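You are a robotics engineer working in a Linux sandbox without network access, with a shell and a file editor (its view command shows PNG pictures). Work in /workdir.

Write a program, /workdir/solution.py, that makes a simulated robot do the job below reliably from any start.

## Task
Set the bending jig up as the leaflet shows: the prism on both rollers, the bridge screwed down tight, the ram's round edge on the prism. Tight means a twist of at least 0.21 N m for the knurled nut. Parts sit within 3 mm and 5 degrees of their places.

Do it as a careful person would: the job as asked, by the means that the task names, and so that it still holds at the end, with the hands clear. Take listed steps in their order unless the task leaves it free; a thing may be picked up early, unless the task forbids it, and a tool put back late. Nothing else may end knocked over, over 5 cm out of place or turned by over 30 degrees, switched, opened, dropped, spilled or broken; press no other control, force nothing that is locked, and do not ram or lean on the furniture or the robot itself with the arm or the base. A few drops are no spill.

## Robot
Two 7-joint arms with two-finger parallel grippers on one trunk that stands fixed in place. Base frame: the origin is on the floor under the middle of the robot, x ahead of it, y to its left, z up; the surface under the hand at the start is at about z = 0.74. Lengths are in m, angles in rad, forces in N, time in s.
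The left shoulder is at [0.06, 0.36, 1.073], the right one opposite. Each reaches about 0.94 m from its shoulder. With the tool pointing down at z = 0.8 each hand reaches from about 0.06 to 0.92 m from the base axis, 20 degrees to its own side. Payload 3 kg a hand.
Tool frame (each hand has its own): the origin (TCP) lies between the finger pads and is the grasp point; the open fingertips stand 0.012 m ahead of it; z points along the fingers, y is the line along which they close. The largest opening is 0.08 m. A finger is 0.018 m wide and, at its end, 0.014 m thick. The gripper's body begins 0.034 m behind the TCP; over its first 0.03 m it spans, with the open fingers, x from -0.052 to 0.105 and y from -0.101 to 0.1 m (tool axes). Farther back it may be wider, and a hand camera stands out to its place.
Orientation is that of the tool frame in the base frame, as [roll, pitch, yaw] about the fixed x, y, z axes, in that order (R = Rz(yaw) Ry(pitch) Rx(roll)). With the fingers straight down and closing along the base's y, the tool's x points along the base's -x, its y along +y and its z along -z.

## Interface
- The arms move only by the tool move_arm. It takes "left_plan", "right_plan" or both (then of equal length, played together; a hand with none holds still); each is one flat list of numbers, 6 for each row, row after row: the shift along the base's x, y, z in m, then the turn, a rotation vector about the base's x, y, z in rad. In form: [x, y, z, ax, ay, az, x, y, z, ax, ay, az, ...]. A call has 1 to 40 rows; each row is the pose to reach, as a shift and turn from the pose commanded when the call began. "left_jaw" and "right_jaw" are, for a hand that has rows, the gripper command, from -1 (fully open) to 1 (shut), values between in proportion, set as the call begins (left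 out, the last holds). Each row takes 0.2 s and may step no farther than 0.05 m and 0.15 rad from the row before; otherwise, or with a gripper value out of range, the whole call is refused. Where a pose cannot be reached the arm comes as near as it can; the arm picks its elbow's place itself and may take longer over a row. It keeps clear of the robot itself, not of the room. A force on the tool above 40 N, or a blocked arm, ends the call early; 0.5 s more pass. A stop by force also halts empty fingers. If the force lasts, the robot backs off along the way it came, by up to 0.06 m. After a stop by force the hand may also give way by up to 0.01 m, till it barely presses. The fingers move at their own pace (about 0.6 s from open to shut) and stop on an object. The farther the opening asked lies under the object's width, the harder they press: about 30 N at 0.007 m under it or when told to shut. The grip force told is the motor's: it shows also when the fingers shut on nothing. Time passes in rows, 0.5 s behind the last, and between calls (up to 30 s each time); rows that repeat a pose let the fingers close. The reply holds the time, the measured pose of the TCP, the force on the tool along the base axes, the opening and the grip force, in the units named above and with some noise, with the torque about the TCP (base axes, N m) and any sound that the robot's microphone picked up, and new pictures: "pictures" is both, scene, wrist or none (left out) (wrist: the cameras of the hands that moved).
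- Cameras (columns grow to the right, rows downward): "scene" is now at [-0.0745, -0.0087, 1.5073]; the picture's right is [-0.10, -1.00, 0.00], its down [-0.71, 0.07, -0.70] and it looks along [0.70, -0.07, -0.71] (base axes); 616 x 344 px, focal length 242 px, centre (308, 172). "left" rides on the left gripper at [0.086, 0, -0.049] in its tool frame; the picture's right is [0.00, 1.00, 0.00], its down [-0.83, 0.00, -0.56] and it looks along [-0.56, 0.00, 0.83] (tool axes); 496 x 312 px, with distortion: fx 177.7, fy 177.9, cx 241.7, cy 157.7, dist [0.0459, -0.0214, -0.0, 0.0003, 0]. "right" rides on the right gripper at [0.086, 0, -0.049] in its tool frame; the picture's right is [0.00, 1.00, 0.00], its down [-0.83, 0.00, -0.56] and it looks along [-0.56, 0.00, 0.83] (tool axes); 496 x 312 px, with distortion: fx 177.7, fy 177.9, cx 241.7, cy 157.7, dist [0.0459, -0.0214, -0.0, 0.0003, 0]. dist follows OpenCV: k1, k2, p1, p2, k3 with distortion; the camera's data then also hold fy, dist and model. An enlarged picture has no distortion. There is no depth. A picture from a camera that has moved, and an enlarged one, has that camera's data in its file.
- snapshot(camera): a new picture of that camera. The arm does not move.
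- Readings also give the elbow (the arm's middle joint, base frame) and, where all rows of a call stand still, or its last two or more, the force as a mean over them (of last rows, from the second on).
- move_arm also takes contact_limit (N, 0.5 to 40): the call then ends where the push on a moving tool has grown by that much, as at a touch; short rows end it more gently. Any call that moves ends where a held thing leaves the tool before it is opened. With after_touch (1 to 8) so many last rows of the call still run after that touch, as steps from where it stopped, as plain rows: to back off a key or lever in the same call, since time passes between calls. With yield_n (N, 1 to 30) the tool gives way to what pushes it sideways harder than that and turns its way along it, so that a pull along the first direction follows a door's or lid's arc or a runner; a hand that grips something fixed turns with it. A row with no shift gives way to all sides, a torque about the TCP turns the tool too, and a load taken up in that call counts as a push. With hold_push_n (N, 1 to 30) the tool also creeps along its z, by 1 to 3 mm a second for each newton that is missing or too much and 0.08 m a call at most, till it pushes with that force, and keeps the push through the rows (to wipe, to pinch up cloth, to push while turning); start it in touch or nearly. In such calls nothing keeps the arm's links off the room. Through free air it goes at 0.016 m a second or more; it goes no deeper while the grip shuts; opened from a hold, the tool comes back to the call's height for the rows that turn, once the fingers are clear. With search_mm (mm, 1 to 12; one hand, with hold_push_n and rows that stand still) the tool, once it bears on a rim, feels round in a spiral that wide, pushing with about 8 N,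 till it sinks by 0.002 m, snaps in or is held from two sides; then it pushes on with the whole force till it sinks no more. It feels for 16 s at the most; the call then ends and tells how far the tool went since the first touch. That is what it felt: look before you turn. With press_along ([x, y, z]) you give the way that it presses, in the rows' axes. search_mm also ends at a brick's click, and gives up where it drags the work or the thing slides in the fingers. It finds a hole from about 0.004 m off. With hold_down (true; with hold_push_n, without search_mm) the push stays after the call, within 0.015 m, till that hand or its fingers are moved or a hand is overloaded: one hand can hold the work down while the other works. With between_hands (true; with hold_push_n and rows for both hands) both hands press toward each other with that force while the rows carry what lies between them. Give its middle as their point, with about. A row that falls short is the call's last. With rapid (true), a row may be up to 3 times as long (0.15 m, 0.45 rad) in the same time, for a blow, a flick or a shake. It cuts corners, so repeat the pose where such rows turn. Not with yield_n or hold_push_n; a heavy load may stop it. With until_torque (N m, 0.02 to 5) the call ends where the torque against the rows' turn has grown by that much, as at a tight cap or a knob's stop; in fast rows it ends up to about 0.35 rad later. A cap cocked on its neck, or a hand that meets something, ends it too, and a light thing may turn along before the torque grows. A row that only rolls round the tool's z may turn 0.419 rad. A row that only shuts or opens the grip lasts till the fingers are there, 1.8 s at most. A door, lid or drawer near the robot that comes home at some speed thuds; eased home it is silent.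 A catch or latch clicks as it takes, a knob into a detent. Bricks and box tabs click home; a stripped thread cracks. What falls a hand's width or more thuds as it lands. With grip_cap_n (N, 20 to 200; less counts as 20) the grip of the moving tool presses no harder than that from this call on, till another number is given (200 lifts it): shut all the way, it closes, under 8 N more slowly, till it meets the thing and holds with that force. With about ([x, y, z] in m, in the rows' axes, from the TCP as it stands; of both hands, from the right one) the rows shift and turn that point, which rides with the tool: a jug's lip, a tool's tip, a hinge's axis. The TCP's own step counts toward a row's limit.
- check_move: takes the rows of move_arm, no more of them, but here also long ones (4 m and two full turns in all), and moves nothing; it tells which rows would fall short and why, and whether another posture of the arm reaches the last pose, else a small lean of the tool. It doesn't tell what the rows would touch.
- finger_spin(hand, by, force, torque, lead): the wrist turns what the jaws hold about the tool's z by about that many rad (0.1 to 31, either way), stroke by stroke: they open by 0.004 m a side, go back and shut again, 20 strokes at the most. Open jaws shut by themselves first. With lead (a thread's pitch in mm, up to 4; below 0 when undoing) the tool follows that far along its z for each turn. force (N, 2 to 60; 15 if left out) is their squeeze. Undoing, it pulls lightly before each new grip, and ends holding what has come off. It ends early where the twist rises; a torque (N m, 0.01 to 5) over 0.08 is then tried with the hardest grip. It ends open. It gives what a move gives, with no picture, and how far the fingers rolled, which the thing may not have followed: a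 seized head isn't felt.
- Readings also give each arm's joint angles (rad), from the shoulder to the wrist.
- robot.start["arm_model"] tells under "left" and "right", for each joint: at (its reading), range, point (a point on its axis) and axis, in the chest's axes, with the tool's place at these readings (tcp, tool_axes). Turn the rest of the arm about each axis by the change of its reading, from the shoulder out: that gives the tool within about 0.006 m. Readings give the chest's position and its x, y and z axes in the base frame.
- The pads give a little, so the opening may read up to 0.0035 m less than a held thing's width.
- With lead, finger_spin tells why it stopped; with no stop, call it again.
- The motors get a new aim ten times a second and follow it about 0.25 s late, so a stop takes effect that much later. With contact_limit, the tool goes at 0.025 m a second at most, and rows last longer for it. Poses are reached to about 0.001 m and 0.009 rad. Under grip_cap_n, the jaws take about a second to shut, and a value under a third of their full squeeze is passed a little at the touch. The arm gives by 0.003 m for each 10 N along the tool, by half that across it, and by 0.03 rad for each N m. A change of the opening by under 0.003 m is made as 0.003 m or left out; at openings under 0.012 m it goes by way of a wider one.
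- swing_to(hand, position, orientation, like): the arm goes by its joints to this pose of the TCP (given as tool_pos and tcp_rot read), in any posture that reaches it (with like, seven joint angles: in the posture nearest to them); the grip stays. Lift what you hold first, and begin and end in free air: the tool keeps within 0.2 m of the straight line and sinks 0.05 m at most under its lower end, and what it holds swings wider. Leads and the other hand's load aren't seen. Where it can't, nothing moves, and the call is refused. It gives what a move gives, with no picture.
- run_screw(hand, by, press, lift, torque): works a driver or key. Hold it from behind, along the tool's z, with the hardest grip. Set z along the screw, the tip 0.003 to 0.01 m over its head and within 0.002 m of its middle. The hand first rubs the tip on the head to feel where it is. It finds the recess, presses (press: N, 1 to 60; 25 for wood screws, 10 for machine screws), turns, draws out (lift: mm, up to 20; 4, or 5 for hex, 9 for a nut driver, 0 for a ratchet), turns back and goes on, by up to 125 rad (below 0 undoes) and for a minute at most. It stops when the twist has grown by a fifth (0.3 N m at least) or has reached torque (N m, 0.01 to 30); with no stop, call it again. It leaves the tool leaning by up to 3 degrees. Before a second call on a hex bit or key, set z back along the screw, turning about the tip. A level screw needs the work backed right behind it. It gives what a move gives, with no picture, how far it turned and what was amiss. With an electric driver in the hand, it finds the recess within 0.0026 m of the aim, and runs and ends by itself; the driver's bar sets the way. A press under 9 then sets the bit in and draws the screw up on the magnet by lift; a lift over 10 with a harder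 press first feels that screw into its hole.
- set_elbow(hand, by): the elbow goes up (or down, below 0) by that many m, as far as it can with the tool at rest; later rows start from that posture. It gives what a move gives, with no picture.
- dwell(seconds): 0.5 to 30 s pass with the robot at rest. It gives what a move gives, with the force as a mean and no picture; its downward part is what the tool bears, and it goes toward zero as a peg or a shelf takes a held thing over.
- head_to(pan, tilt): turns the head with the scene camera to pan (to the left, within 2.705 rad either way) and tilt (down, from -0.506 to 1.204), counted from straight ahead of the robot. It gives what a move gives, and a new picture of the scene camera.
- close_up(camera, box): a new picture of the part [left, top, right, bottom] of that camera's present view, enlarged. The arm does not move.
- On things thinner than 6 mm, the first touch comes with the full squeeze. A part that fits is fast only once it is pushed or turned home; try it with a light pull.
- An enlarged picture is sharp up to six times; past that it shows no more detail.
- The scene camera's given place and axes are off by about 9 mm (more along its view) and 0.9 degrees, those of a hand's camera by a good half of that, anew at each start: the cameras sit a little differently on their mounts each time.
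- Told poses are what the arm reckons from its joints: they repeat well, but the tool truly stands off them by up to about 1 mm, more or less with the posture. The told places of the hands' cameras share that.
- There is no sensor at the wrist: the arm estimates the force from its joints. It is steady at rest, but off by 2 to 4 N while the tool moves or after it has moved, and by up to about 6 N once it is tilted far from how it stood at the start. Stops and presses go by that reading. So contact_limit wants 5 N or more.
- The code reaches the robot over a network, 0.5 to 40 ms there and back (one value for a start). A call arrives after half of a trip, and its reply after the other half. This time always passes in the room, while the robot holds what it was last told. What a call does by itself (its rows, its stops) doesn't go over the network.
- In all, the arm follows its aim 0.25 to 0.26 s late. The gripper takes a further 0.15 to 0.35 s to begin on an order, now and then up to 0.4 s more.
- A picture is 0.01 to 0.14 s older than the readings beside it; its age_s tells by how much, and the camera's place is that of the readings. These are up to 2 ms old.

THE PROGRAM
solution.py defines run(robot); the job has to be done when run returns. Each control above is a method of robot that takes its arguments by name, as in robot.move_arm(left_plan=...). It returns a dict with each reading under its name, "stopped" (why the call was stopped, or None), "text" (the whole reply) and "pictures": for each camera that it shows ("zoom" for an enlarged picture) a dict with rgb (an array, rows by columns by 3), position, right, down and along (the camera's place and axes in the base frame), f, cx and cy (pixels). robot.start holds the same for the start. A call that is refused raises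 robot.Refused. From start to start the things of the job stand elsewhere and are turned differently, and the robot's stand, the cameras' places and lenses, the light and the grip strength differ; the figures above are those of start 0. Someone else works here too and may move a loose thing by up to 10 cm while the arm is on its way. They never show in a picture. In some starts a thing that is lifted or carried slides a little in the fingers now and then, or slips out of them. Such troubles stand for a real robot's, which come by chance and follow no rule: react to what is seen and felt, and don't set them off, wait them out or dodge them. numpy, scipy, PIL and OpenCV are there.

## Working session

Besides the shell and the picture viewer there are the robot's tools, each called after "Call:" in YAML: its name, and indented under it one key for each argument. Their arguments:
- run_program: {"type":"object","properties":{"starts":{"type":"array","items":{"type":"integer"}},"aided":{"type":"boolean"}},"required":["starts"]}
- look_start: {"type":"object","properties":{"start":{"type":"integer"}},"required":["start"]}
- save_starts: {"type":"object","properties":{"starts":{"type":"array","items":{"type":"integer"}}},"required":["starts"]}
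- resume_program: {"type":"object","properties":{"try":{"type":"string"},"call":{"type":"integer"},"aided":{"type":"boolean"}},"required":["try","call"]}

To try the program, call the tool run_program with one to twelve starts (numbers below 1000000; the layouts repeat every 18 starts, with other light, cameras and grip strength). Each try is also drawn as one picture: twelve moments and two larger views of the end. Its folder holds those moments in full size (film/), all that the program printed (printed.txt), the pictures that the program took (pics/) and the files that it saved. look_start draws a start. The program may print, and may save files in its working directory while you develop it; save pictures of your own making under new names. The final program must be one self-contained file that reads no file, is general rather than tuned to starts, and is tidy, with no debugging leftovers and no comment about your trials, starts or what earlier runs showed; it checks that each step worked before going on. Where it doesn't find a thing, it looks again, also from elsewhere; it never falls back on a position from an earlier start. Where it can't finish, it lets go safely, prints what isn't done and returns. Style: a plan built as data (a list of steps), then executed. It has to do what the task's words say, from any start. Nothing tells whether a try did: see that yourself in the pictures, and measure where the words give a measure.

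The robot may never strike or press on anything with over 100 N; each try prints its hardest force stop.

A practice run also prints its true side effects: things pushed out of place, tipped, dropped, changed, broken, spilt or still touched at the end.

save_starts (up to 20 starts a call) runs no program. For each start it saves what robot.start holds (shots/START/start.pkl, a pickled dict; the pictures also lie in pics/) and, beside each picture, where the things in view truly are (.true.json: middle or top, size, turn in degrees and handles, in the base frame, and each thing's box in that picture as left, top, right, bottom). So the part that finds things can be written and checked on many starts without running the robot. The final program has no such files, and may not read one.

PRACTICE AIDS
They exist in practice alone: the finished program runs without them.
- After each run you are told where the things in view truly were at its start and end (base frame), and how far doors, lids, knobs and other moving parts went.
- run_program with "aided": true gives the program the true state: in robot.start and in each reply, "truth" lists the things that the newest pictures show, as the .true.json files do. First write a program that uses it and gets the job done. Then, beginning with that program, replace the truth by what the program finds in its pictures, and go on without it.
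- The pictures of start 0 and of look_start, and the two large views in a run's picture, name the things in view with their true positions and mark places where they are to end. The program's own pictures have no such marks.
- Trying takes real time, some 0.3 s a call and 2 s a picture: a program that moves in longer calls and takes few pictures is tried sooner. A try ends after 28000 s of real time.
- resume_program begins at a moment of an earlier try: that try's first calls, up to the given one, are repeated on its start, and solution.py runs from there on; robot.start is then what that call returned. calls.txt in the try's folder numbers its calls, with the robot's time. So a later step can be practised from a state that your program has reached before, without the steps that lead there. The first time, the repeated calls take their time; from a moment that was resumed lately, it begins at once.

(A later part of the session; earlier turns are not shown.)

```bash
cd /workdir && cat src/f_look.py
```

```text
# ---------------------------------------------------------------- knowing where things are

COUNTS = {"jig": 1, "leaflet": 1, "board": 1, "holder": 1, "prism": 1, "bridge": 1, "ram": 1, "nut": 2, "roller": 2}
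SMALL = ("ram", "nut", "roller")
SURE = dict.fromkeys(COUNTS, 1.15) | {"leaflet": 0.85}
STEADY, ANY_WAY = (0.003, 0.003, 0.001, 0.01, 0.01, 0.08), (0.005, 0.005, 0.007, 0.25, 0.25, 0.2)
ASTRAY = np.array([0.0025, 0.0025, 0.0015, 0.005, 0.005, 0.01])  # how far an arm's reckoning changes with its posture


def viewpoint(arm, point, yaw, z):
    """A pose of the tool at a height, from which its camera looks at a point."""
    for pitch in deg([0, 10, 20]):
        tool = tool_pose((0, 0, 0), yaw, -pitch * Y)
        way, eye = (tool @ CAMERA)[:3, 2:].T
        tool = frame(point - eye - way * (point[2] - z - eye[2]) / way[2]) @ tool
        if arm.chain.span(tool) < 0.7:
            break
    return tool


def misfit(thing, pose):
    """The distance and the angle between a part and a pose, leaving aside turns that don't change it."""
    return np.linalg.norm(thing.middle - thing.at(pose).middle), apart(aligned(thing.kind, thing.pose, pose), pose)[1]


class Lookout:
    """Keeps the room's things in step with what the cameras show."""

    def __init__(self, robot):
        self.room, self.scene = Room(), Camera(robot, "scene")
        self.arms = [Arm(robot, hand, self.room) for hand in HANDS]
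        self.phantoms = {kind: [] for kind in COUNTS}  # places where a closer look showed no such thing

    def use(self, arm):
        """Leaves the table to one arm, with the jig where that arm reckons it to stand."""
        for other in self.arms:
            if other is not arm:
                other.park()
        if arm is not None and arm.jig is not None:
            self.room.jig.pose = arm.jig

    def goes_to(self, arm, pose):
        """Takes an open hand to a pose, if it has a way there."""
        way = route(self.room, arm.chain, arm.q, arm.pose, pose, hand_parts(0.08))
        if way:
            self.use(arm)
            arm.travel(pose, 0.08)
        return bool(way)

    def views_from(self, arm, poses):
        return (arm.look() for pose in poses if self.goes_to(arm, pose))

    def overview(self):
        self.use(None)
        return self.scene.take(corners((0.36, 1.0), (-0.5, 0.5), (LEVEL,)))

    def other_views(self):
        yield self.scene.take()
        for arm in self.arms:
            stops = ((0.4, 0.35, 0), (0.6, 0.35, 0), (0.62, 0.18, -50), (0.6, 0.05, 30), (0.4, 0.05, 0))
            yield from self.views_from(arm, [tool_pose((x, arm.side * y, LEVEL + 0.24), deg(arm.side * yaw))
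                                             for x, y, yaw in stops])

    def missing(self, kinds):
        return [kind for kind in kinds if sum(t.kind == kind for t in self.room.things) < COUNTS[kind]]

    def survey(self, kinds):
        """Finds the things of some kinds anew: from above, and then from elsewhere."""
        first, room = self.overview(), self.room
        before = [t for t in room.things if t.kind in kinds and t.seat is None]
        room.things, room.area = [t for t in room.things if t not in before], table_top(first)
        for view in itertools.chain([first], self.other_views()):
            for kind in self.missing(kinds):
                for thing in self.sightings(view, kind, [t for t in before if t.kind == kind]):
                    room.things += [thing] * (not room.taken(thing))
                    if not self.missing([kind]):
                        break
            if not self.missing(kinds):
                break

    def sightings(self, view, kind, guesses):
        """The things of a kind that a view shows, the likeliest first; small ones have to show enlarged too."""
        for merit, thing in search(view, kind, self.room.things, self.room.area, guesses):
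            if kind in SMALL and merit > SURE[kind] - 0.25:
                alike = [guess for guess in guesses if np.linalg.norm(guess.middle - thing.middle) < 0.02]
                closer, area = view.closer(thing.surroundings), around(thing.middle, 0.06)
                found = search(closer, kind, self.room.things, area, alike + [thing])
                merit, thing = next(m for m in found + [(0, thing)] if np.linalg.norm(m[1].middle - thing.middle) < 0.03)
            misled = sum(np.linalg.norm(phantom - thing.middle) < 0.02 for phantom in self.phantoms[kind])
            if merit > SURE[kind] + 0.3 * misled:
                yield thing

    def find_things(self):
        """Finds the jig, learns from it how the three cameras sit, and then finds all the rest."""
        room, views = self.room, []
        self.survey(["jig", "leaflet"])
        if not room.loose("jig"):
            raise Trouble("the jig isn't in sight")
        jig = room.jig = room.loose("jig")[0]
        jig.pose = jig.pose @ turn(Z, np.pi * (jig.pose[0, 1] < 0))
        for arm in self.arms:
            arm.jig, arm.camera.mount.pose = None, np.eye(4)
            poses = [viewpoint(arm, jig.place + 0.03 * Z, deg(yaw - 20 * arm.side), LEVEL + 0.21)
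                     for yaw in (0, -50, 50)]
            seen = list(self.views_from(arm, poses))
            if len(seen) < 2 or np.median(calibrate(seen, jig, room.besides(jig))) < 0.5:
                raise Trouble(f"the {arm.hand} camera doesn't show the jig well")
            arm.jig, views = jig.pose, views + seen
        calibrate([self.overview()], jig, [])
        self.survey(list(COUNTS)[1:])
        self.adjust(views)

    def adjust(self, views, skip=None):
        """Fits the things on the table to the views that show them from near by."""
        for thing in self.room.besides(skip):
            near = [view for view in views if view.inside(view.project(thing.hull)).mean() > 0.45
                    and thing.distance(view.pose[None, :3, 3]) < 0.33]
            seen, others = thing.at(thing.pose), self.room.besides(thing)
            if not near or thing.seat is not None or thing.kind in ("jig", "leaflet"):
                continue
            if max(refine(seen, near, others, ON_TABLE, 3)) > 0.7:
                thing.pose = seen.pose
            elif thing.kind in ("board", "holder", "prism", "bridge"):
                for merit, seen in search(near[0], thing.kind, others, around(thing.middle, 0.2))[:1]:
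                    thing.pose = seen.pose if merit > SURE[thing.kind] + 0.2 else thing.pose

    def locate(self, arm, part):
        """Finds a part anew near where it was, and fits the things round it."""
        view, others = arm.look(), self.room.besides(part)
        self.adjust([view], part)
        found = [thing for merit, thing in search(view, part.kind, others, around(part.middle, 0.15), [part])
                 if merit > SURE[part.kind] - 0.15 and not self.room.taken(thing, part)]
        if not found:
            self.phantoms[part.kind] += [part.middle] * (not part.views)
            raise Trouble(f"the {part.kind} isn't where it was")
        seen = min(found, key=lambda thing: np.linalg.norm(thing.middle - part.middle))
        part.views *= bool(np.linalg.norm(seen.middle - part.middle) < 0.008)
        view = arm.look(seen.surroundings)
        closer = search(view, "nut", others, around(seen.middle, 0.03)) if part.kind == "nut" else []
        if not self.measure(part, view, [thing for _, thing in closer[:1]] + [seen]):
            raise Trouble(f"the {part.kind} doesn't show well")

    def study(self, part):
        """Looks at a part from two sides; tells whether a hand got to see it."""
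        for arm in sorted(self.arms, key=lambda arm: np.linalg.norm(arm.chain.shoulder - part.middle)):
            ahead, sides = heading(part.middle - arm.chain.shoulder), []
            for yaw, z in itertools.product(deg([-30, 30, 0, -60, 60]), (0.15, 0.19, 0.23)):
                pose = viewpoint(arm, part.middle, ahead + yaw, LEVEL + z)
                eye = (pose @ CAMERA)[:3, 3]
                hidden = np.any([thing.hides(eye, part.hull) for thing in self.room.besides(part)], axis=0)
                if yaw not in sides and hidden.mean() < 0.55 and self.goes_to(arm, pose):
                    self.locate(arm, part)
                    sides.append(yaw)
                if len(sides) == 2:
                    return True
        return bool(part.views)

    def measure(self, part, view, guesses):
        """Fits a part to a close view and to the last ones, as it lay or else any way; tells whether it's there."""
        others, fits = self.room.besides(part), []
        series = [(0, part.views[-2:] + [view])] + [(0.05, [view])] * bool(part.views)
        freedoms = (0, STEADY, 3), (0.08, ANY_WAY, 8)
        for (doubt, spread, starts), (alone, views), guess in itertools.product(freedoms, series, guesses):
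            seen = part.at(guess.pose)
            support = refine(seen, views, others, spread, starts, widths=CLOSE)
            sunk, way = max(LEVEL - seen.bottom, 0), view.pose[:3, 3] - seen.middle
            if min(support) > 0.5:
                fits.append((np.mean(support) - doubt - alone - 25 * sunk, frame(way * sunk / way[2]) @ seen.pose, views))
            if min(support) > (0.92 if part.kind == "nut" else 0.85) or max(support) < 0.2:
                break
        if fits:
            _, pose, part.views = max(fits, key=lambda found: found[0])
            part.pose = aligned(part.kind, pose, part.pose)
        return bool(fits)

    def measure_load(self, arm, view):
        """Fits what a hand holds to a view of its camera."""
        seen, pinch = arm.load.at(view.tool @ arm.load.pose), view.tool @ shift(z=0.005)
        for slide, swing, starts in ((0.003, 0.15, 1), (0.008, 0.45, 12), (0.012, 1.2, 40)):
            tried, spread = seen.at(seen.pose), (slide, 0.0005, slide, 0.02, swing, 0.02)
            if refine(tried, [view], self.room.things, spread, starts, pinch, CLOSE, least=0)[0] > 0.6:
                arm.load.pose = inv(view.tool) @ tried.pose
                return
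        raise Trouble(f"the {seen.kind} doesn't show in the {arm.hand} hand")

    def measure_jig(self, arm, views, skip=None):
        """Fits the jig to views of a hand's camera, with the help of the bridge and the nuts that are on it."""
        jig, about, fits = self.room.jig, arm.jig @ shift(z=0.06), []
        marks = [thing for thing in self.room.seated("bridge") + self.room.seated("nut") if thing is not skip]
        others = self.room.things + ([arm.load.at(views[0].tool @ arm.load.pose)] if arm.load else [])
        for doubt, scale, starts, widths in ((0, 1, 4, CLOSE), (0.05, 3, 24, WIDE[:2] + CLOSE[1:])):
            jig.pose = arm.jig
            support = np.mean(refine(jig, views, others, scale * ASTRAY, starts, about, widths, marks, 0))
            fits.append((support - doubt, jig.pose))
            if support > 0.7:
                break
        support, jig.pose = max(fits, key=lambda found: found[0])
        if support < 0.4:
            raise Trouble("the jig doesn't show where it stood")
        if arm.load and arm.load.kind == "nut":  # the bridge has some play on the posts
            refine(jig, views, others, ASTRAY / 5, 1, about, CLOSE[2:])

    def follow_jig(self, before):
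        """Takes over, for both arms, how the jig is seen to have moved along the table."""
        change = inv(before) @ self.room.jig.pose
        for arm in self.arms:
            arm.jig = arm.jig @ shift(*change[:2, 3]) @ turn(Z, heading(change[:, 0]))

    def check_jig(self):
        """Looks from above whether the jig has been pushed, with all that sits in it."""
        view, jig, before, fits = self.overview(), self.room.jig, self.arms[-1].jig, []
        marks = [thing for thing in self.room.things if thing.seat is not None]
        found = search(view, "jig", self.room.loose("leaflet"), around(jig.place, 0.25))
        guesses = [(before, 0.3, 0), (before, 1, 0.1)] + [(aligned("jig", t.pose, before), 1, 0.1) for _, t in found[:1]]
        for jig.pose, scale, doubt in guesses:
            spread = scale * np.array([0.01, 0.01, 0, 0, 0, 0.15])
            support = refine(jig, [view], self.room.things, spread, 8, None, WIDE, marks, 0)[0]
            fits.append((support - doubt, jig.pose))
        jig.pose = max(fits, key=lambda found: found[0])[1]
        distance, angle = apart(jig.pose, before)
        if distance > 0.004 or angle > deg(2):
            self.follow_jig(before)
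        jig.pose = self.arms[-1].jig

    def inspect(self, arm, part):
        """Looks at a part in the jig; tells whether it lies on its seat, and gives it as it is seen."""
        views = [arm.look(), arm.look(part.hull)]
        self.measure_jig(arm, views, part)
        self.follow_jig(arm.jig)
        seen, spread = part.at(part.pose), (0.001, 0.001, 0.004, 0.03, 0.03, 0.03)
        support = refine(seen, views, self.room.besides(part), spread, 4, widths=CLOSE)
        distance, angle = misfit(seen, part.pose)
        return max(support) > 0.5 and distance < 0.0028 and angle < deg(5), seen

    def follow_nut(self, arm, nut):
        """Sees, from the hand that stands round a nut, where its post is and how far down it has come."""
        seen, view = nut.at(nut.pose), arm.look(nut.surroundings)
        if refine(seen, [view], self.room.besides(nut), (0.002, 0.002, 0.003, 0, 0, 0), 6, widths=CLOSE)[0] > 0.6:
            x, y, z = seen.place - nut.place
            nut.jig.pose, nut.seat = shift(x, y) @ nut.jig.pose, shift(z=z) @ nut.seat
        if apart(nut.jig.pose, arm.jig)[0] > 0.006:
            raise Trouble("the jig has shifted")
```

```bash
cd /workdir && cat src/g_job.py
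```

```text
# ---------------------------------------------------------------- doing the job

TOUCH = 8.0
NUT_OPENING, NUT_TORQUE, NOTCH = 0.038, 0.25, 0.135


class Stance(NamedTuple):
    """How a hand stands round a nut."""
    arm: Arm
    seat: np.ndarray
    yaw: float
    pitch: float

    @property
    def pose(self):
        centre = apply(self.arm.room.jig.pose @ self.seat, 0.0115 * Z)
        return tool_pose(centre, self.yaw, -self.pitch * Y) @ shift(z=-HANDLING["nut"].back)

    def sweep(self, q, way):
        """This stance and the ones after it, a notch apart, as far as the arm can turn the hand one way."""
        arm, stances, hand = self.arm, [self], hand_parts(NUT_OPENING)
        for angle in way * np.arange(NOTCH, 5.0, NOTCH):
            stance = self._replace(yaw=self.yaw + angle)
            pose = stance.pose
            last, q = q, arm.room.follow(arm.chain, q, [pose])
            if q is None or arm.chain.span(pose) > LONGEST or arm.room.clearance(pose, hand, most=0.002) < 0.001:
                break
            if arm.chain.slack(q)[6] < min(0.3, arm.chain.slack(last)[6]):
                break
            stances.append(stance)
        return stances


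def choose_stance(arms, seat):
    """The arm, and the turn and pitch of its hand, for long strokes on a nut."""
    options = []
    for arm, pitch in itertools.product(arms, deg([0, 5, 10, 15, 20])):
        stances = [Stance(arm, seat, yaw, pitch) for yaw in deg(np.arange(-180, 180, 30))]
        costs = awkwardness(arm, np.array([stance.pose for stance in stances]))
        for k in np.argsort(costs)[:min(3, np.isfinite(costs).sum())]:
            q = arrives(arm, arm.q, arm.pose, stances[k].pose, 0.035, hand_parts(NUT_OPENING))
            if q is not None:
                notches = sum(len(stances[k].sweep(q, way)) - 1 for way in (-1, 1))
                parked = apart(arm.pose, arm.rest)[0] < 0.02
                options += [(costs[k] + 400 / notches + 10 * parked, stances[k])] if notches > 5 else []
                break
    if not options:
        raise Trouble("no hand has room to turn the nut")
    return min(options, key=lambda option: option[0])[1]


def swing(stances, quick, **options):
    """Turns a hand from the first stance through the others; tells whether it got there without meeting the torque."""
    arm, stride = stances[0].arm, 3 if quick and not stances[0].pitch else 1
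    free = arm.move([stance.pose for stance in stances[:0:-stride][::-1] or stances], **options)
    if not free and "torque" not in (arm.stop or ""):
        raise Trouble(f"the {arm.hand} hand is hindered round the nut ({arm.stop})")
    return free


class Job(Lookout):
    def goals(self, kind, seat):
        return self.room.jig.pose @ shift(z=HANDLING[kind].release) @ seat @ HANDLING[kind].alike

    def put(self, kind, seat):
        """Takes a part from where it lies and puts it on its seat in the jig."""
        arm = self.fetch(kind, seat)
        self.insert(arm, seat)
        part = self.let_go(arm, seat)
        fine, seen = self.inspect(arm, part)
        if not fine:
            self.room.swap(part, seen)
            raise Trouble(f"the {kind} doesn't sit right")

    def grip_for(self, parts, seat):
        kind = parts[0].kind
        return choose_grip(self.arms, parts, self.goals(kind, seat), HANDLING[kind].rise)

    def make_room(self, seats):
        """Moves out the parts that will be hard to take where they lie, once the jig is partly built."""
        room = self.room
        for n, (kind, seat) in enumerate(seats):
            for _ in range(10):
                things, gone = room.things, {earlier for earlier, _ in seats[:n]} - {kind}
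                room.things = [t for t in things if t.kind not in gone] + [Seated(k, room.jig, s) for k, s in seats[:n]]
                awkward = [part for part in room.loose(kind) if not self.grip_for([part], seat)]
                room.things = things
                if not awkward or not self.bring_out(awkward[0]):
                    break

    def bring_out(self, part):
        """Makes one move to get a part to lie where it's easier to take: a closer look, a lift or a push."""
        if not part.views and self.study(part):
            return True
        goals = free_poses(self.room, part)
        grip = choose_tipping(self.arms, part) if on_edge(part) else choose_grip(self.arms, [part], goals, 0.05, True)
        grip = grip or choose_slide(self.arms, part)
        if grip and self.hover(grip):
            if not grip.width:
                self.push(grip)
            elif self.take(grip):
                self.set_down(grip.arm, goals)
        return bool(grip)

    def fetch(self, kind, seat):
        """Takes a part in a grip that can put it on its seat; gives the arm that holds it."""
        for _ in range(14):
            parts = self.room.loose(kind)
            if not parts:
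                raise Trouble(f"no {kind} is in sight")
            grip = self.grip_for(parts, seat)
            if grip and self.hover(grip) and self.take(grip):
                return grip.arm
            if not grip and not any(self.bring_out(part) for part in parts):
                break
        raise Trouble(f"the {kind} can't be taken where it lies")

    def hover(self, grip):
        """Goes over a part and looks; tells whether the grip still suits it."""
        self.use(grip.arm)
        grip.arm.travel(shift(z=HOVER) @ grip.grasp, grip.opening)
        meant = grip.grasp
        self.locate(grip.arm, grip.part)
        distance, angle = apart(meant, grip.grasp)
        return distance < 0.006 and angle < deg(6) and open_above(grip)

    def take(self, grip):
        """Comes down on a part and lifts it, if it still lies there; tells whether it did."""
        arm, part = grip.arm, grip.part
        arm.go(shift(z=HOVER) @ grip.grasp)
        arm.go(grip.grasp, 0.005, contact_limit=TOUCH)
        meant, view = grip.grasp, arm.look(part.hull)
        there = self.measure(part, view, [part]) and apart(meant, grip.grasp)[0] < 0.004
        if not there or apart(view.tool, grip.grasp)[0] > 0.0045:
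            arm.go(shift(z=HOVER) @ meant, 0.015)
            return False
        arm.go(raised(grip.grasp, view.tool[2, 3] + 0.001 * bool(arm.stop)), 0.002, view.tool, contact_limit=TOUCH)
        arm.jaws(0)
        if not -0.0045 < arm.gap - grip.width < 0.003:
            arm.jaws(grip.opening)
            arm.go(shift(z=HOVER) @ meant, 0.015)
            return False
        self.room.things.remove(part)
        arm.load, arm.width = part.at(inv(grip.pose)), grip.width
        if not arm.go(shift(z=HOVER) @ meant, 0.01):
            raise Trouble(f"the {part.kind} didn't come up ({arm.stop})")
        self.measure_load(arm, arm.look(apply(arm.pose, arm.load.hull)))
        return True

    def push(self, grip):
        """Moves a part with shut fingers: a rising push from the side tips it over, a level one draws it by its top."""
        arm, part, way = grip.arm, grip.part, frame((grip.goal - grip.part.pose)[:3, 3])
        arm.go(shift(z=HOVER) @ grip.grasp)
        if way[2, 3] > 0.005:
            if arm.go(grip.grasp, 0.004, contact_limit=TOUCH):
                arm.go(way @ grip.grasp, 0.004, contact_limit=TOUCH)
        else:
            arm.go(shift(z=-0.008) @ grip.grasp, 0.004, contact_limit=TOUCH)
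            if arm.stop and apart(arm.pose, grip.grasp)[0] < 0.008:
                arm.go(shift(*way[:2, 3]) @ arm.wanted, 0.005, hold_push_n=12, press_along=[0, 0, -1])
        arm.go(shift(z=HOVER) @ frame(arm.pose[:3, 3], grip.grasp[:3, :3]), 0.01)
        part.pose, part.views = shift(*(arm.pose - grip.grasp)[:2, 3]) @ part.pose, []
        self.locate(arm, part)

    def carry(self, arm, goals, rise):
        """Brings the load over the best of the goals; gives that goal's number."""
        for _, k in placings(arm, arm.load, arm.width, goals, least=-0.002):
            end = goals[k] @ inv(arm.load.pose)
            if arrives(arm, arm.q, arm.pose, end, rise, hand_parts(arm.gap, arm.load)) is not None:
                arm.travel(shift(z=rise) @ end)
                return k
        raise Trouble(f"the {arm.load.kind} can't be put down the way it lies in the hand")

    def aim(self, arm, seat):
        """Sets the load just over its seat, by the camera; gives the tool's pose for the seat."""
        handling = HANDLING[arm.load.kind]
        k, whole = self.carry(arm, self.goals(arm.load.kind, seat), handling.rise), arm.look()
        for n in range(6):
            goal = self.goals(arm.load.kind, seat)[k]
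            view = arm.look(np.vstack([apply(arm.pose, arm.load.hull), arm.load.at(goal).hull]))
            self.measure_load(arm, view)
            self.measure_jig(arm, [view, whole])
            end = self.goals(arm.load.kind, seat)[k] @ inv(arm.load.pose)
            over = shift(z=handling.entry - handling.release) @ end
            distance, angle = apart(view.tool, over)
            if angle > deg(8) or np.linalg.norm((view.tool - over)[:2, 3]) > 0.008:
                arm.go(shift(z=0.02) @ arm.pose, 0.01)
                k, whole = self.carry(arm, self.goals(arm.load.kind, seat), handling.rise), arm.look()
                continue
            if not arm.go(over, 0.004, view.tool, contact_limit=TOUCH):
                arm.go(shift(z=0.012) @ arm.pose)
            elif distance < 0.0008 + 0.0002 * n and angle < deg(1 + 0.1 * n):
                return end
        raise Trouble(f"the {arm.load.kind} doesn't come to rest over its seat")

    def insert(self, arm, seat):
        """Lowers the load till it bears on its seat."""
        handling = HANDLING[arm.load.kind]
        for offset in ((0, 0), (1, 0), (-1, 0), (0, 1), (0, -1)):
            end = self.aim(arm, seat)
            over = shift(*0.001 * np.array(offset)) @ arm.wanted
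            arm.go(over)
            arm.go(shift(z=handling.release - handling.entry - handling.press) @ over, 0.002, contact_limit=TOUCH)
            if not arm.holds:
                raise Trouble(f"the {arm.load.kind} left the hand")
            if arm.pose[2, 3] - end[2, 3] < 0.003:
                return
            arm.go(shift(z=0.012) @ over, 0.005)
        raise Trouble(f"the {arm.load.kind} doesn't go in")

    def let_go(self, arm, seat=None):
        """Opens the hand and lifts it clear; gives the part, which is known to lie there now."""
        part, arm.load = arm.load.at(arm.pose @ arm.load.pose), None
        if seat is not None:
            part = Seated(part.kind, self.room.jig, shift(z=HANDLING[part.kind].rest) @ seat)
        self.room.things.append(part)
        arm.move([arm.pose], arm.width + 0.008)
        arm.jaws(arm.width + 0.008)
        if not arm.go(shift(z=0.05) @ arm.wanted, 0.005, contact_limit=15):
            raise Trouble(f"the {arm.hand} hand didn't come clear of the {part.kind}")
        return part

    def set_down(self, arm, goals):
        """Lays the load on the table, in one of some poses."""
        goal = goals[self.carry(arm, goals, 0.05)]
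        arm.go(shift(z=-0.055) @ arm.wanted, 0.004, contact_limit=TOUCH)
        self.let_go(arm).pose = goal

    def tighten(self, kind, seat):
        """Screws a nut down till it is seen on the bridge, and stroke after stroke meets the full torque at once."""
        nut, stance = self.room.seated(kind)[-1], choose_stance(self.arms, seat)
        arm, turned, stops = stance.arm, 0.0, 0
        self.use(arm)
        arm.travel(shift(z=0.035) @ stance.pose, NUT_OPENING)
        self.measure_jig(arm, [arm.look(), arm.look(nut.hull)])
        arm.go(shift(z=0.035) @ stance.pose)
        if not arm.go(stance.pose, 0.005, contact_limit=TOUCH):
            raise Trouble("the hand didn't come down round the nut")
        while stops < 3:
            if turned > 75:
                raise Trouble("the nut doesn't come down tight")
            back = stance.sweep(arm.q, 1)
            swing(back, True)
            self.follow_nut(arm, nut)
            down = nut.seat[2, 3] - seat[2, 3] < 0.0015
            stance, met = self.stroke(back[-1], not stops)
            turned += back[-1].yaw - stance.yaw
            stops = 0 if met is None else stops + 1 if down and met < 0.8 else 1
        arm.go(shift(z=0.04) @ stance.pose, 0.005, contact_limit=15)
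        nut.seat = seat
        if not self.inspect(arm, nut)[0]:
            raise Trouble("the nut isn't down on the bridge")

    def stroke(self, stance, quick):
        """Takes the nut, turns it and lets go; gives the stance then, and after what angle it met the torque, if so."""
        arm, stances, met = stance.arm, stance.sweep(stance.arm.q, -1), None
        arm.move([stance.pose])
        arm.jaws(0)
        if len(stances) < 3 or abs(arm.gap - 0.027) > 0.004:
            raise Trouble("the nut isn't between the pads")
        if not swing(stances, quick, until_torque=NUT_TORQUE):
            k = int(np.argmin([apart(arm.pose, later.pose)[1] for later in stances]))
            met, stances = k * NOTCH, stances[k:k + 10]
            swing(stances, False)  # on, with all the twist that the pads can give
        arm.move([stances[-1].pose], NUT_OPENING)
        arm.jaws(NUT_OPENING)
        return stances[-1], met

    def clear_away(self):
        """Empties the hands and takes them off the table."""
        for arm in self.arms:
            if arm.load and arm.holds:
                arm.go(shift(z=0.03) @ arm.pose, 0.005, contact_limit=20)
                with contextlib.suppress(Trouble):
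                    self.set_down(arm, free_poses(self.room, arm.load.at(arm.pose @ arm.load.pose)))
            if arm.load and arm.holds:
                self.set_down(arm, as_held(arm))
            arm.load = None
            if arm.gap < 0.03:
                arm.jaws(arm.gap + 0.01)
            if arm.pose[2, 3] < LEVEL + 0.2:
                arm.go(raised(arm.pose, LEVEL + 0.2), 0.01, contact_limit=15)
        self.use(None)

    def recover(self):
        """Clears the table of the hands, and finds the loose things anew."""
        self.clear_away()
        if all(arm.jig is not None for arm in self.arms):
            self.check_jig()
            self.survey(list(COUNTS)[2:])

    def attempt(self, step):
        """Does a step, and after a mishap looks round and does it anew; tells whether it came off."""
        for again in range(8):
            try:
                if again:
                    self.recover()
                step.action(self, *step.details)
                return True
            except Exception as trouble:
                print(f"{step.name}: {trouble}")
        return False


class Step(NamedTuple):
    name: str
    action: object
    details: tuple = ()
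    needed: bool = True


SEATS = {
    "right roller": ("roller", shift(SPAN_X, 0, ROLLER_Z)),
    "left roller": ("roller", shift(-SPAN_X, 0, ROLLER_Z)),
    "prism": ("prism", shift(z=PRISM_Z)),
    "bridge": ("bridge", shift(z=BRIDGE_Z)),
    "far nut": ("nut", shift(0, POST_Y, NUT_Z)),
    "near nut": ("nut", shift(0, -POST_Y, NUT_Z)),
    "ram": ("ram", shift(z=RAM_Z)),
}
PLAN = [
    Step("find the things", Job.find_things),
    Step("bring the parts within reach", Job.make_room, (list(SEATS.values()),), needed=False),
    Step("lay the right roller in its saddle", Job.put, SEATS["right roller"]),
    Step("lay the left roller in its saddle", Job.put, SEATS["left roller"]),
    Step("lay the prism on the rollers", Job.put, SEATS["prism"]),
    Step("set the bridge on the posts", Job.put, SEATS["bridge"]),
    Step("set a nut on the far post", Job.put, SEATS["far nut"]),
    Step("screw the far nut tight", Job.tighten, SEATS["far nut"]),
    Step("set a nut on the near post", Job.put, SEATS["near nut"]),
    Step("screw the near nut tight", Job.tighten, SEATS["near nut"]),
    Step("stand the ram on the prism", Job.put, SEATS["ram"]),
    Step("take the hands clear", Job.clear_away),
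]


def run(robot):
    job = Job(robot)
    for n, step in enumerate(PLAN):
        if not job.attempt(step) and step.needed:
            job.attempt(Step("let go and take the hands clear", Job.clear_away))
            print("Not done:", "; ".join(later.name for later in PLAN[n:]))
            return
    print("The jig is set up.")
```

```bash
cd /workdir && cat dev.sh build.sh && cat tmp/rp.py tmp/data.py tmp/pv.py tmp/ed.py tmp/odd.sh && ls runs | tail -30
```

```text
cd /workdir; cat src/[a-y]_*.py tmp/logwrap.py tmp/trace.py $1 > solution.py; python3 -c "import solution"
cd /workdir; cat src/[a-y]_*.py > solution.py; python3 -c "import solution"
# helpers to rebuild views/state from a traced run
from data import *
class Run:
    def __init__(s,name):
        s.d=(glob.glob('/workdir/runs/'+name)+glob.glob('/workdir/runs/'+name+'*'))[0]; s.L=pictures(s.d); s.start=pickle.load(open(s.d+'/start.pkl','rb'))
        R=type('R',(),dict(start=s.start)); s.job=g.Job(R)
    def state(s,n):
        f=[f for f in sorted(glob.glob(s.d+'/state_*.pkl')) if int(f[-7:-4])<n][-1]; S=pickle.load(open(f,'rb')); room=s.job.room; room.things=[]
        for k,p,seat in S[:-1]:
            room.things.append(g.Thing(k,g.SHAPES[k],p) if seat is None else g.Seated(k,room.things[0],seat))
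        room.jig=room.things[0] if room.things else None
        for a,(m,j) in zip(s.job.arms,S[-1]): a.camera.mount.pose=m; a.jig=j
        return room
    def view(s,n,gap=None):
        e=s.L[n]
        if e['cam']=='scene': return g.View(e['pic'],s.job.scene.mount)
        a=s.job.arms[g.HANDS.index(e['cam'])]; v=g.View(e['pic'],a.camera.mount); v.tool=v.told@g.inv(g.CAMERA); v.arm=a
        v.hand=[g.Thing('fingers',s,v.tool) for s in (g.finger_shape(gap or 0.08),g.PALM)]; return v
def show(ims,cols=2,w=744):
    ims=[cv2.resize(i,(w,int(w*0.629)),interpolation=cv2.INTER_AREA) for i in ims]
    while len(ims)%cols: ims.append(ims[0]*0)
    cv2.imwrite('/workdir/tmp/m.png',(np.vstack([np.hstack(ims[i:i+cols]) for i in range(0,len(ims),cols)]))[:,:,::-1])
def ov(v,things,screens=(),text=''):
    im=cv2.resize(v.rgb,None,fx=2,fy=2,interpolation=cv2.INTER_CUBIC)
    for t in things:
        e=g.Edges(v,t,0.001,list(screens)+v.hand,spacing=5)
        if not len(e.points): continue
        w=max(1.2,0.0005/e.scale); wh,wt=e.nearest(e.offsets(),w); ok=(wt>0)&(np.abs(wh)<w)
        for p,o in zip(e.pixels,ok):
            q=(p+.5)*2-.5; cv2.circle(im,(int(q[0]*16),int(q[1]*16)),24,(0,255,0) if o else (255,0,0),-1,cv2.LINE_AA,4)
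    cv2.putText(im,str(text),(5,25),0,0.8,(255,255,0),2); return im
def T6(v): v=np.array(v,float); return g.frame(v[:3]/1000,g.rot(np.radians(v[3:])))
import pickle,sys,glob,os
sys.path.insert(0,'/workdir'); sys.path.insert(0,'/workdir/tmp')
import numpy as np, cv2
from dev import *
def rd(f):
    out=[]
    with open(f,'rb') as h:
        while True:
            try: out.append(pickle.load(h))
            except EOFError: return out
G=load(*sorted(glob.glob('/workdir/src/[a-y]_*.py')),'/workdir/tmp/logwrap.py')
g=type('g',(),G)
RUNS=sorted(glob.glob('/workdir/runs/01[56]_start*'))
SURVEYS=sorted(glob.glob('/workdir/runs/014_start*'))
def get(d):
    st=pickle.load(open(d+'/start.pkl','rb')); L=rd(d+'/pics.pkl')
    things=[G['true_thing'](t) for t in st['truth']]
    return st,L,things
def pv(T): return np.round(np.r_[T[:3,3]*1000,np.degrees(G['rotvec'](T))],2)
import json,re
class Lazy(dict):
    def __missing__(s,k):
        if k!='rgb': raise KeyError(k)
        s[k]=cv2.imread(s['file'])[:,:,::-1].copy(); return s[k]
def pictures(d):
    meta={e['n']:e for e in rd(d+'/pics.pkl')} if os.path.exists(d+'/pics.pkl') else {}
    ns=[int(l.split()[0]) for l in open(d+'/calls.txt') if re.search('snapshot|close_up',l)]
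    fs=sorted([f for f in glob.glob(d+'/pics/*.png') if not os.path.basename(f).startswith('000_')],key=lambda f:int(os.path.basename(f).split('_')[0])); out={}
    for n,f in zip(ns,fs):
        p=Lazy(json.load(open(f[:-3]+'json'))); p['file']=f; e=dict(meta.get(n,{}))
        for k in('position','right','down','along'): p[k]=np.array(p[k])
        cam=f[:-4].split('_')[-1]
        if cam=='zoom': cam=e.get('cam') or ('scene' if p['position'][2]>1.4 else last)
        if cam!='scene': last=cam
        e.update(n=n,pic=p,cam=cam); e.setdefault('tag',''); e.setdefault('truth',None); out[n]=e
    return out
# pv.py RUN n1 n2 ... : montage of program pictures by call number
from data import *
d=(glob.glob('/workdir/runs/'+sys.argv[1])+glob.glob('/workdir/runs/'+sys.argv[1]+'*'))[0]; L=pictures(d)
ims=[]
for n in map(int,sys.argv[2:]):
    n=max(k for k in L if k<=n); im=np.ascontiguousarray(L[n]['pic']['rgb']); im=cv2.resize(im,(744,468),interpolation=cv2.INTER_AREA if im.shape[1]>744 else cv2.INTER_CUBIC)
    cv2.putText(im,'%d %s %s'%(n,L[n]['cam'],L[n]['tag']),(5,20),0,0.6,(255,0,0),2); ims.append(im)
if len(ims)%2 and len(ims)>1: ims.append(ims[0]*0)
cv2.imwrite('/workdir/tmp/m.png',(np.vstack([np.hstack(ims[i:i+2]) for i in range(0,len(ims),2)]))[:,:,::-1])
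def sub(f,a,b,n=1):
    s=open(f).read(); assert s.count(a)>=1,(f,a); open(f,'w').write(s.replace(a,b) if n==0 else s.replace(a,b,n))
A,B,C,D,E,F,G=['/workdir/src/'+x for x in('a_geom.py','b_models.py','c_find.py','d_arm.py','e_choose.py','f_look.py','g_job.py')]
# odd.sh RUNPREFIX : the irregular lines of traced runs
for d in /workdir/runs/$1*; do echo "#### $(basename $d) $(tail -1 $d/trace.txt | cut -c1-100) $(grep -E '^ *[0-9]+ +[0-9]+ ' $d/trace.txt | tail -1 | cut -c1-10)"; grep -nE "^[a-zA-Z]|(hover|take|inspect|measure) False|NONE|rough|relax|HEARD|move False \{\}|cpu|Error|contact_limit': (15|20)" $d/trace.txt | grep -v "jig is set up" | cut -c1-${2:-170}; done
020_start20
020_start25
020_start27
020_start3
020_start5
020_start8
021_start36
021_start38
021_start40
021_start41
021_start42
021_start47
021_start48
021_start49
021_start5
021_start50
021_start53
021_start8
022_start41
022_start42
022_start48
022_start5
022_start50
022_start53
022_start55
022_start57
022_start61
022_start63
022_start64
022_start69
```

```bash
cd /workdir && cat tmp/p2.py && cat tmp/drops.py && cat tmp/trace.py | head -80
```

```text
# dry planning of drop states
from p1 import *
S=list(g.SEATS.values())
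def trial(n,rng,kind,tilt,axis):
    job=mkjob(n); room=job.room; k=[i for i,s in enumerate(S) if s[0]==kind][-1 if rng.random()<.5 else 0]
    for kk,seat in S[:k]: room.swap(room.loose(kk)[0],g.Seated(kk,room.jig,seat))
    p=room.loose(kind)[0]; seat=S[k][1]; home=p.middle[:2].copy()
    for _ in range(200):
        xy=home+rng.normal(0,0.045,2)+rng.uniform(0,0.3)*(room.jig.place[:2]-home)
        p.pose=g.shift(*xy,g.LEVEL)@g.turn(g.Z,rng.uniform(0,6.28))@g.lying(kind,tilt,axis)
        if room.clearance(g.shift(z=0.004),[p],[p])>0.002: break
    out=['%s%d@%s j%s'%(kind,tilt,np.round(p.middle[:2]*1000).astype(int),np.round(g.apply(g.inv(room.jig.pose),p.middle)[:2]*1000).astype(int))]
    for _ in range(6):
        if job.grip_for([p],seat): return True,out
        c=g.choose_tipping(job.arms,p) if g.on_edge(p) else g.choose_grip(job.arms,[p],g.free_poses(room,p),0.05,True)
        tip=c and g.on_edge(p); c=c or g.choose_slide(job.arms,p)
        if not c: return False,out+['STUCK@%s'%np.round(p.middle[:2]*1000).astype(int)]
        q=p.at(c.goal)
        if tip:
            out.append('tip %s'%desc(c.grasp)); m=(p.middle+0.55*(q.middle-p.middle))[:2]
            p.pose=g.shift(*m,g.LEVEL)@g.turn(g.Z,g.heading(p.pose[:,1])-np.pi/2 if kind=='bridge' else g.heading(p.pose[:,2]))@g.LIES[kind][0].pose
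        elif c.width:
            out.append('relay %s>%s'%(desc(c.grasp),desc(c.goal@c.pose))); p.pose=c.goal
            if kind=='nut': p.pose=g.shift(*q.middle[:2],g.LEVEL)@g.turn(g.Z,g.heading(c.goal[:,2]))@g.lying('nut',90 if c.goal[2,2]<0.3 else 0)
        else: out.append('slide'); p.pose=c.goal
    return False,out+['LOOP']
if __name__=='__main__':
    par=int(sys.argv[1]); rng=np.random.default_rng(par)
    cases=[('nut',180,g.Y),('nut',90,g.Y),('nut',42,g.Y),('nut',0,g.Y),('bridge',90,g.Y),('bridge',0,g.Y),('ram',90,g.X),('ram',84.4,g.Y),('prism',0,g.Y),('roller',0,g.Y)]
    if sys.argv[2:]: cases=[cases[int(i)] for i in sys.argv[2:]]
    for c in cases:
        t0=time.time(); res=[(n,)+trial(n,rng,*c) for n in range(par%2,18,2)]
        print(c[:2],sum(r[1] for r in res),'of',len(res),'moves',[len(r[2])-1 for r in res],'%.0fs'%(time.time()-t0),flush=True)
        for n,ok,o in res:
            if not ok: print('   ',n,' | '.join(o),flush=True)
from data import *
for d in sorted(sum([glob.glob('/workdir/runs/%s*'%a) for a in sys.argv[1:]],[])):
    if not os.path.exists(d+'/trace.txt'): continue
    L=open(d+'/trace.txt').read().split('\n'); meta=None
    for i,l in enumerate(L):
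        m=re.match(r'\s+\[(\d+) t=\d+\] STOP.*left the tool',l)
        if not m: continue
        n=int(m[1]); meta=meta or [{k:e[k] for k in('n','cam','truth')} for e in rd(d+'/pics.pkl')]
        step=[x for x in L[:i] if '=====' in x][-1].split('=====')[1]
        at=next((re.search(r'at (\[.*?\])',x)[1] for x in L[i:i+4] if 'move False' in x),'')
        kind=next((k for k in('bridge','prism','nut','ram','roller') if re.search('(the|a) (right |left )?%s'%k,step[:22])),None)
        e=next((e for e in meta if e['n']>n and e['cam']=='scene'),None)
        tr=[(np.round(np.array(t['centre'])*1000).astype(int).tolist(),t['tilt']) for t in (e['truth'] or [] if e else []) if g.KINDS.get(t['name'])==kind and t['centre'][2]<0.868 and abs(t['centre'][2]-0.78)>0.0008]
        print(os.path.basename(d),n,kind,at,tr)
def _pv(T): return np.round(np.r_[T[:3,3]*1000,np.degrees(rotvec(T))],1).tolist()
def _ds(T):
    y,l=yaw_and_lean(T); return '%s yaw %.0f lean %.0f'%(np.round(T[:3,3]*1000,1).tolist(),np.degrees(y),np.degrees(np.linalg.norm(l)))
SPY=[None]; DEPTH=[0]
_print=print
def print(*a): _log(*a); _print(' '.join(map(str,a))[:110])
def _p(*a): _log('%4d %4.0f'%(SPY[0].n,SPY[0].clock),' '*DEPTH[0]+' '.join(str(x) for x in a))
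def _err(t):
    tr=[x for x in (SPY[0].truth or []) if KINDS.get(x['name'])==t.kind]
    if not tr and t.kind in('jig','leaflet'): tr=[x for x in (SPY[0].start.get('truth') or []) if KINDS.get(x['name'])==t.kind]
    if not tr: return ''
    u=min(tr,key=lambda x:np.linalg.norm(np.array(x['centre'])-t.middle))
    return 'err %s tilt %s'%(np.round((t.middle-u['centre'])*1000,1).tolist(),u['tilt'])
def _th(t): return '%s %s yaw %.0f tilt %.0f %s'%(t.kind,np.round(t.middle*1000,1).tolist(),np.degrees(heading(t.pose[:,0])),np.degrees(angle_between(t.pose[:3,2],Z)),_err(t))
def _wrap(cls,name,after=None,before=None):
    f=getattr(cls,name) if cls else globals()[name]
    def w(*a,**k):
        old=SPY[0].tag; SPY[0].tag=name
        if before: _p(name,'>',before(*a,**k))
        DEPTH[0]+=1; t0=time.process_time()
        try: r=f(*a,**k)
        finally: DEPTH[0]-=1; SPY[0].tag=old
        if after:
            s=after(r,*a,**k)
            if s is not None: _p(name,s,'(cpu %.0f)'%(time.process_time()-t0) if time.process_time()-t0>8 else '')
        return r
    if cls: setattr(cls,name,w)
    else: globals()[name]=w
LAST=[None]
def _ref(r,*a,**k): LAST[0]=np.round(r,2).tolist()
_wrap(None,'refine',_ref)
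_wrap(None,'calibrate',lambda r,v,j,*a:'%s mount %s jig %s'%(np.round(r,2),_pv(v[0].mount.pose),_th(j)))
_wrap(None,'choose_grip',lambda r,*a,**k:r and '%s %s > %s op %.0f %s'%(r.arm.hand,_ds(r.grasp),_ds(r.goal@r.pose),r.opening*1000,'rough' if a[4:] else '') or 'NONE')
_wrap(None,'choose_stance',lambda r,*a:'%s %s'%(r[0].hand,np.degrees(r[2:]).round()))
_wrap(None,'misfit',lambda r,t,p:'%.1f mm %.1f deg %s sup %s'%(r[0]*1000,np.degrees(r[1]),np.round((t.middle-t.at(p).middle)*1000,1),LAST[0]))
_wrap(Lookout,'survey',lambda r,s,k:'\n      '.join(['']+[_th(t) for t in s.room.things if t.kind in k and t.seat is None]))
_wrap(Lookout,'measure',lambda r,s,p,v,gs:'%s %s %s'%(r,np.round([supports([Edges(w,p,.001,s.room.besides(p)+w.hand)])[0] for w in (p.views if r else [v])],2).tolist(),_th(p))); _wrap(Lookout,'study',lambda *a:'done',lambda *a:''); _wrap(Job,'push',lambda *a:'done',lambda *a:'')
_wrap(None,'choose_push',lambda r,*a,**k:r and '%s %s by %s'%(r.arm.hand,_ds(r.grasp),np.round((r.goal-r.part.pose)[:3,3],3)) or 'NONE')
_wrap(Lookout,'measure_load',lambda r,s,a,v:'%s %s %s'%(LAST[0],_pv(a.load.pose),_err(a.load.at(v.tool@a.load.pose))))
_wrap(Lookout,'measure_jig',lambda r,s,a,v,*x:'%s d %s %s tool %s'%(LAST[0],_pv(inv(a.jig)@s.room.jig.pose),_err(s.room.jig),_ds(v[0].tool)))
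_wrap(Lookout,'inspect',lambda r,*a:r[0])
_wrap(Lookout,'follow_nut',lambda r,s,a,n:'%s h %.1f d %s'%(LAST[0],(n.seat[2,3]-NUT_Z)*1000,np.round((n.jig.place-a.jig[:3,3])*1000,1)[:2]))
_wrap(Job,'stroke',lambda r,s,st,q:'turn %.1f met %s grip %s'%(st.yaw-r[0].yaw,r[1] and round(r[1],1),SPY[0].grip))
_wrap(Lookout,'check_jig',lambda r,s:'%s %s'%(LAST[0],_th(s.room.jig)))
_wrap(Job,'hover',lambda r,*a:r); _wrap(Job,'take',lambda r,s,g:'%s gap %.1f'%(r,g.arm.gap*1000))
_wrap(Job,'aim',lambda r,*a:_ds(r)); _wrap(Job,'insert',lambda r,s,a,seat:'%s F %s'%(_ds(a.pose),a.force))
_wrap(Job,'recover',lambda *a:'done',lambda *a:''); _wrap(Job,'set_down',lambda *a:'done',lambda *a:''); _wrap(Arm,'relax',lambda r,a:a.q)
_wrap(Arm,'move',lambda r,a,p,*x,**k:None if r and 'hold_push_n' not in k or 'torque grew' in (a.stop or '') else '%s %s rows %d at %s short %.1f mm %.2f F %s T %s q %s'%(r,k,len(p),_ds(a.pose),apart(a.pose,p[-1])[0]*1000,apart(a.pose,p[-1])[1],a.force,a.torque,a.q.round(2)))
for _i,_s in enumerate(PLAN):
    def _mk(s):
        def f(job,*a):
            _p('=====',s.name)
            try: pickle.dump([(t.kind,t.pose,t.seat) for t in job.room.things]+[[(x.camera.mount.pose,x.jig) for x in job.arms]],open('state_%03d.pkl'%SPY[0].n,'wb'))
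            except Exception as e: print(e)
            try: return s.action(job,*a)
            except Exception as e:
                if not isinstance(e,Trouble): _log(traceback.format_exc())
                raise
        return f
    PLAN[_i]=_s._replace(action=_mk(_s))
_run=run
def run(robot):
    SPY[0]=Spy(robot)
    try: _run(SPY[0])
    except Exception: print(traceback.format_exc())
```

```bash
cd /workdir && grep -n "jig has shifted" -B14 runs/022_start69/trace.txt | cut -c1-190 | head -70
```

```text
120- 156  317   measure_load [0.98] [-5.1, -0.1, 18.8, -23.4, -178.1, 0.2] err [2.2, 2.0, -3.5] tilt 1 
121- 156  317   measure_jig [0.96, 0.85] d [-0.1, 1.6, -2.4, -0.0, 0.0, 0.1] err [1.0, 1.2, -2.4] tilt 0 tool [751.6, -12.6, 914.8] yaw 30 lean 1 
122- 158  320   measure_load [0.98] [-5.2, -0.1, 18.9, -23.4, -178.2, 0.1] err [1.8, 2.3, -3.2] tilt 1 
123- 158  320   measure_jig [1.0, 0.88] d [-0.1, 1.8, -2.6, -0.1, 0.0, 0.1] err [1.3, 1.2, -2.6] tilt 0 tool [752.2, -11.3, 901.2] yaw 30 lean 1 
124- 159  322  aim [752.8, -11.2, 886.7] yaw 30 lean 0 
125-   [161 t=325] STOP stopped in row 10 (right hand): the force on the tool changed by as much as was asked; the
126- 161  325  move False {'contact_limit': 8.0} rows 10 at [753.6, -10.5, 885.6] yaw 30 lean 0 short 2.6 mm 0.00 F [0.  0.5 1.3] T [-0.08  0.11  0.06] q [ 0.21  1.    0.43  1.07 -0.4   1.15
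127- 161  325 insert [753.6, -10.5, 885.6] yaw 30 lean 0 F [0.  0.5 1.3] 
128- 166  330  measure_jig [0.92, 0.99] d [0.0, 1.7, -2.7, -0.1, 0.1, 0.3] err [1.2, 0.9, -2.7] tilt 0 tool [753.5, -11.0, 936.3] yaw 30 lean 0 
129- 166  330  misfit 0.6 mm 1.1 deg [ 0.2  0.6 -0. ] sup [0.97, 1.0] 
130- 166  330 inspect True 
131- 166  330 ===== screw the far nut tight
132- 166  330 choose_stance right [30.  5.] 
133- 169  333 measure_jig [0.85, 0.99] d [1.0, 0.6, -2.3, -0.2, -0.4, 0.2] err [1.9, 0.6, -2.3] tilt 0 tool [756.6, -9.0, 914.4] yaw 30 lean 5 
134:screw the far nut tight: the jig has shifted
135- 173  342 recover > 
136- 176  352  check_jig [0.9] jig [709.0, -8.9, 810.0] yaw -90 tilt 0 err [1.0, 1.1, 0.0] tilt 0 
137- 179  352  survey 
138-      board [758.2, 245.7, 750.0] yaw -76 tilt 0 
139-      holder [742.5, -299.2, 754.0] yaw 90 tilt 0 
140-      ram [742.8, -390.5, 749.7] yaw -13 tilt 84 err [-1.2, 0.5, -0.3] tilt 84
141-      nut [506.3, 164.7, 747.5] yaw 0 tilt 0 err [-0.7, 1.7, 0.5] tilt 0 (cpu 15)
142- 179  352 recover done (cpu 18)
143- 179  352 ===== screw the far nut tight
144- 179  352 choose_stance right [30.  5.] 
145- 182  376 measure_jig [0.88, 0.99] d [0.8, 0.3, -2.3, -0.2, -0.4, 0.1] err [1.6, 0.7, -2.3] tilt 0 tool [758.8, -8.3, 913.9] yaw 30 lean 5 
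146:screw the far nut tight: the jig has shifted
147- 186  385 recover > 
148- 189  396  check_jig [0.89] jig [709.0, -8.9, 810.0] yaw -90 tilt 0 err [1.0, 1.1, 0.0] tilt 0 
149- 192  396  survey 
150-      board [758.1, 246.0, 750.0] yaw -76 tilt 0 
151-      holder [742.2, -299.6, 754.0] yaw 90 tilt 0 
152-      ram [743.0, -390.6, 749.7] yaw -13 tilt 84 err [-1.0, 0.4, -0.3] tilt 84
153-      nut [506.1, 164.7, 747.5] yaw 0 tilt 0 err [-0.9, 1.7, 0.5] tilt 0 (cpu 14)
154- 192  396 recover done (cpu 19)
155- 192  396 ===== screw the far nut tight
156- 192  396 choose_stance right [30.  5.] 
157- 195  421 measure_jig [0.88, 0.99] d [1.1, 0.4, -2.3, -0.2, -0.4, 0.1] err [1.7, 0.4, -2.3] tilt 0 tool [758.7, -8.0, 914.2] yaw 30 lean 5 
158:screw the far nut tight: the jig has shifted
```

```bash
cd /workdir && grep -n "can't be put down" -B16 -A12 runs/022_start5/trace.txt | cut -c1-230 | head -60; grep -n "STOP" runs/022_start5/trace.txt | grep -v "torque\|grew" | cut -c1-260
```

```text
118- 142  249   measure_load [0.88] [-0.3, -0.1, 20.2, -127.4, 127.1, 0.0] err [0.5, -0.6, -0.2] tilt 0 
119- 142  249   measure_jig [0.89, 0.8] d [0.4, 0.6, 0.5, 0.0, -0.0, -0.0] err [-0.0, -0.6, 0.5] tilt 0 tool [757.1, -10.6, 906.1] yaw 0 lean 0 
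120- 143  250  aim [757.6, -10.5, 865.0] yaw 0 lean 0 
121-   [145 t=256] STOP stopped in row 23 (right hand): the force on the tool changed by as much as was asked; the
122- 145  256  move False {'contact_limit': 8.0} rows 23 at [758.7, -10.3, 865.3] yaw 0 lean 0 short 4.6 mm 0.00 F [-0.7 -0.7  0.5] T [ 0.   -0.13  0.17] q [ 0.59  1.04 -0.23  1.    0.22  1.13  0.38] 
123- 145  256 insert [758.7, -10.3, 865.3] yaw 0 lean 0 F [-0.7 -0.7  0.5] 
124- 150  261  measure_jig [0.71, 0.81] d [0.6, 0.5, 0.6, 0.0, -0.0, -0.0] err [-0.1, -0.7, 0.6] tilt 0 tool [759.8, -10.2, 915.3] yaw 0 lean 0 
125- 150  261  misfit 0.9 mm 0.2 deg [ 0.8  0.2 -0.4] sup [0.93, 0.89] 
126- 150  261 inspect True 
127- 150  261 ===== set a nut on the far post
128- 150  261 choose_grip left [608.0, 187.3, 756.9] yaw -15 lean 10 > [804.8, -10.0, 888.0] yaw -30 lean 10 op 48  
129- 154  272  measure True [0.98] nut [607.1, 184.8, 747.5] yaw -0 tilt 0 err [1.1, 0.8, 0.5] tilt 0 
130- 154  272 hover True (cpu 10)
131- 157  285  measure True [0.73, 0.99] nut [606.6, 185.2, 747.6] yaw -0 tilt 1 err [0.6, 1.2, 0.6] tilt 0 
132- 161  290  measure_load [0.92] [2.3, -0.0, 16.5, -22.2, -168.6, 1.8] err [0.9, 0.9, 0.7] tilt 0 
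133- 161  290 take True gap 27.0 
134:set a nut on the far post: the nut can't be put down the way it lies in the hand
135- 161  290 recover > 
136- 162  292  set_down > 
137-   [164 t=297] STOP stopped in row 14 (left hand): the force on the tool changed by as much as was asked; the 
138- 164  297   move False {'contact_limit': 8.0} rows 14 at [587.0, 219.5, 757.2] yaw -15 lean 10 short 5.6 mm 0.01 F [0.  0.8 0.6] T [ 0.05  0.1  -0.18] q [ 0.34  0.57 -0.05  2.29  0.22  0.1  -0.17] 
139- 167  302  set_down done 
140- 170  311  check_jig [0.9] jig [757.9, -10.7, 810.0] yaw -90 tilt 0 err [-0.1, -0.7, 0.0] tilt 0 
141- 174  311  survey 
142-      board [810.0, 192.0, 750.0] yaw -95 tilt 0 
143-      holder [784.6, -299.1, 754.0] yaw 90 tilt 0 
144-      ram [586.7, -120.0, 749.7] yaw -37 tilt 84 err [-3.3, 1.0, -0.3] tilt 84
145-      nut [591.2, 221.3, 747.5] yaw 0 tilt 0 err [4.2, 3.3, 0.5] tilt 0
146-      nut [653.8, 13.2, 747.5] yaw 0 tilt 0 err [-0.2, 1.2, 0.5] tilt 0 (cpu 18)
36:   [35 t=94] STOP stopped in row 20 (right hand): the force on the tool changed by as much as was asked; the
50:   [51 t=122] STOP stopped in row 13 (right hand): the force on the tool changed by as much as was asked; the
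121:   [145 t=256] STOP stopped in row 23 (right hand): the force on the tool changed by as much as was asked; the
137:   [164 t=297] STOP stopped in row 14 (left hand): the force on the tool changed by as much as was asked; the 
153:   [183 t=356] STOP stopped in row 4 (left hand): the held thing left the tool; the commanded pose is now the 
180:   [212 t=438] STOP stopped in row 10 (left hand): the force on the tool changed by as much as was asked; the 
194:   [242 t=483] STOP stopped in row 1 (left hand): the force on the tool passed its limit at 40 N (the readings
206:   [277 t=538] STOP stopped in row 1 (left hand): the force on the tool passed its limit at 40 N (the readings
224:   [334 t=628] STOP stopped in row 1 (left hand): the force on the tool passed its limit at 40 N (the readings
255:   [393 t=729] STOP stopped in row 10 (right hand): the force on the tool changed by as much as was asked; the
296:   [498 t=882] STOP stopped in row 8 (right hand): the held thing left the tool; the commanded pose is now the
```

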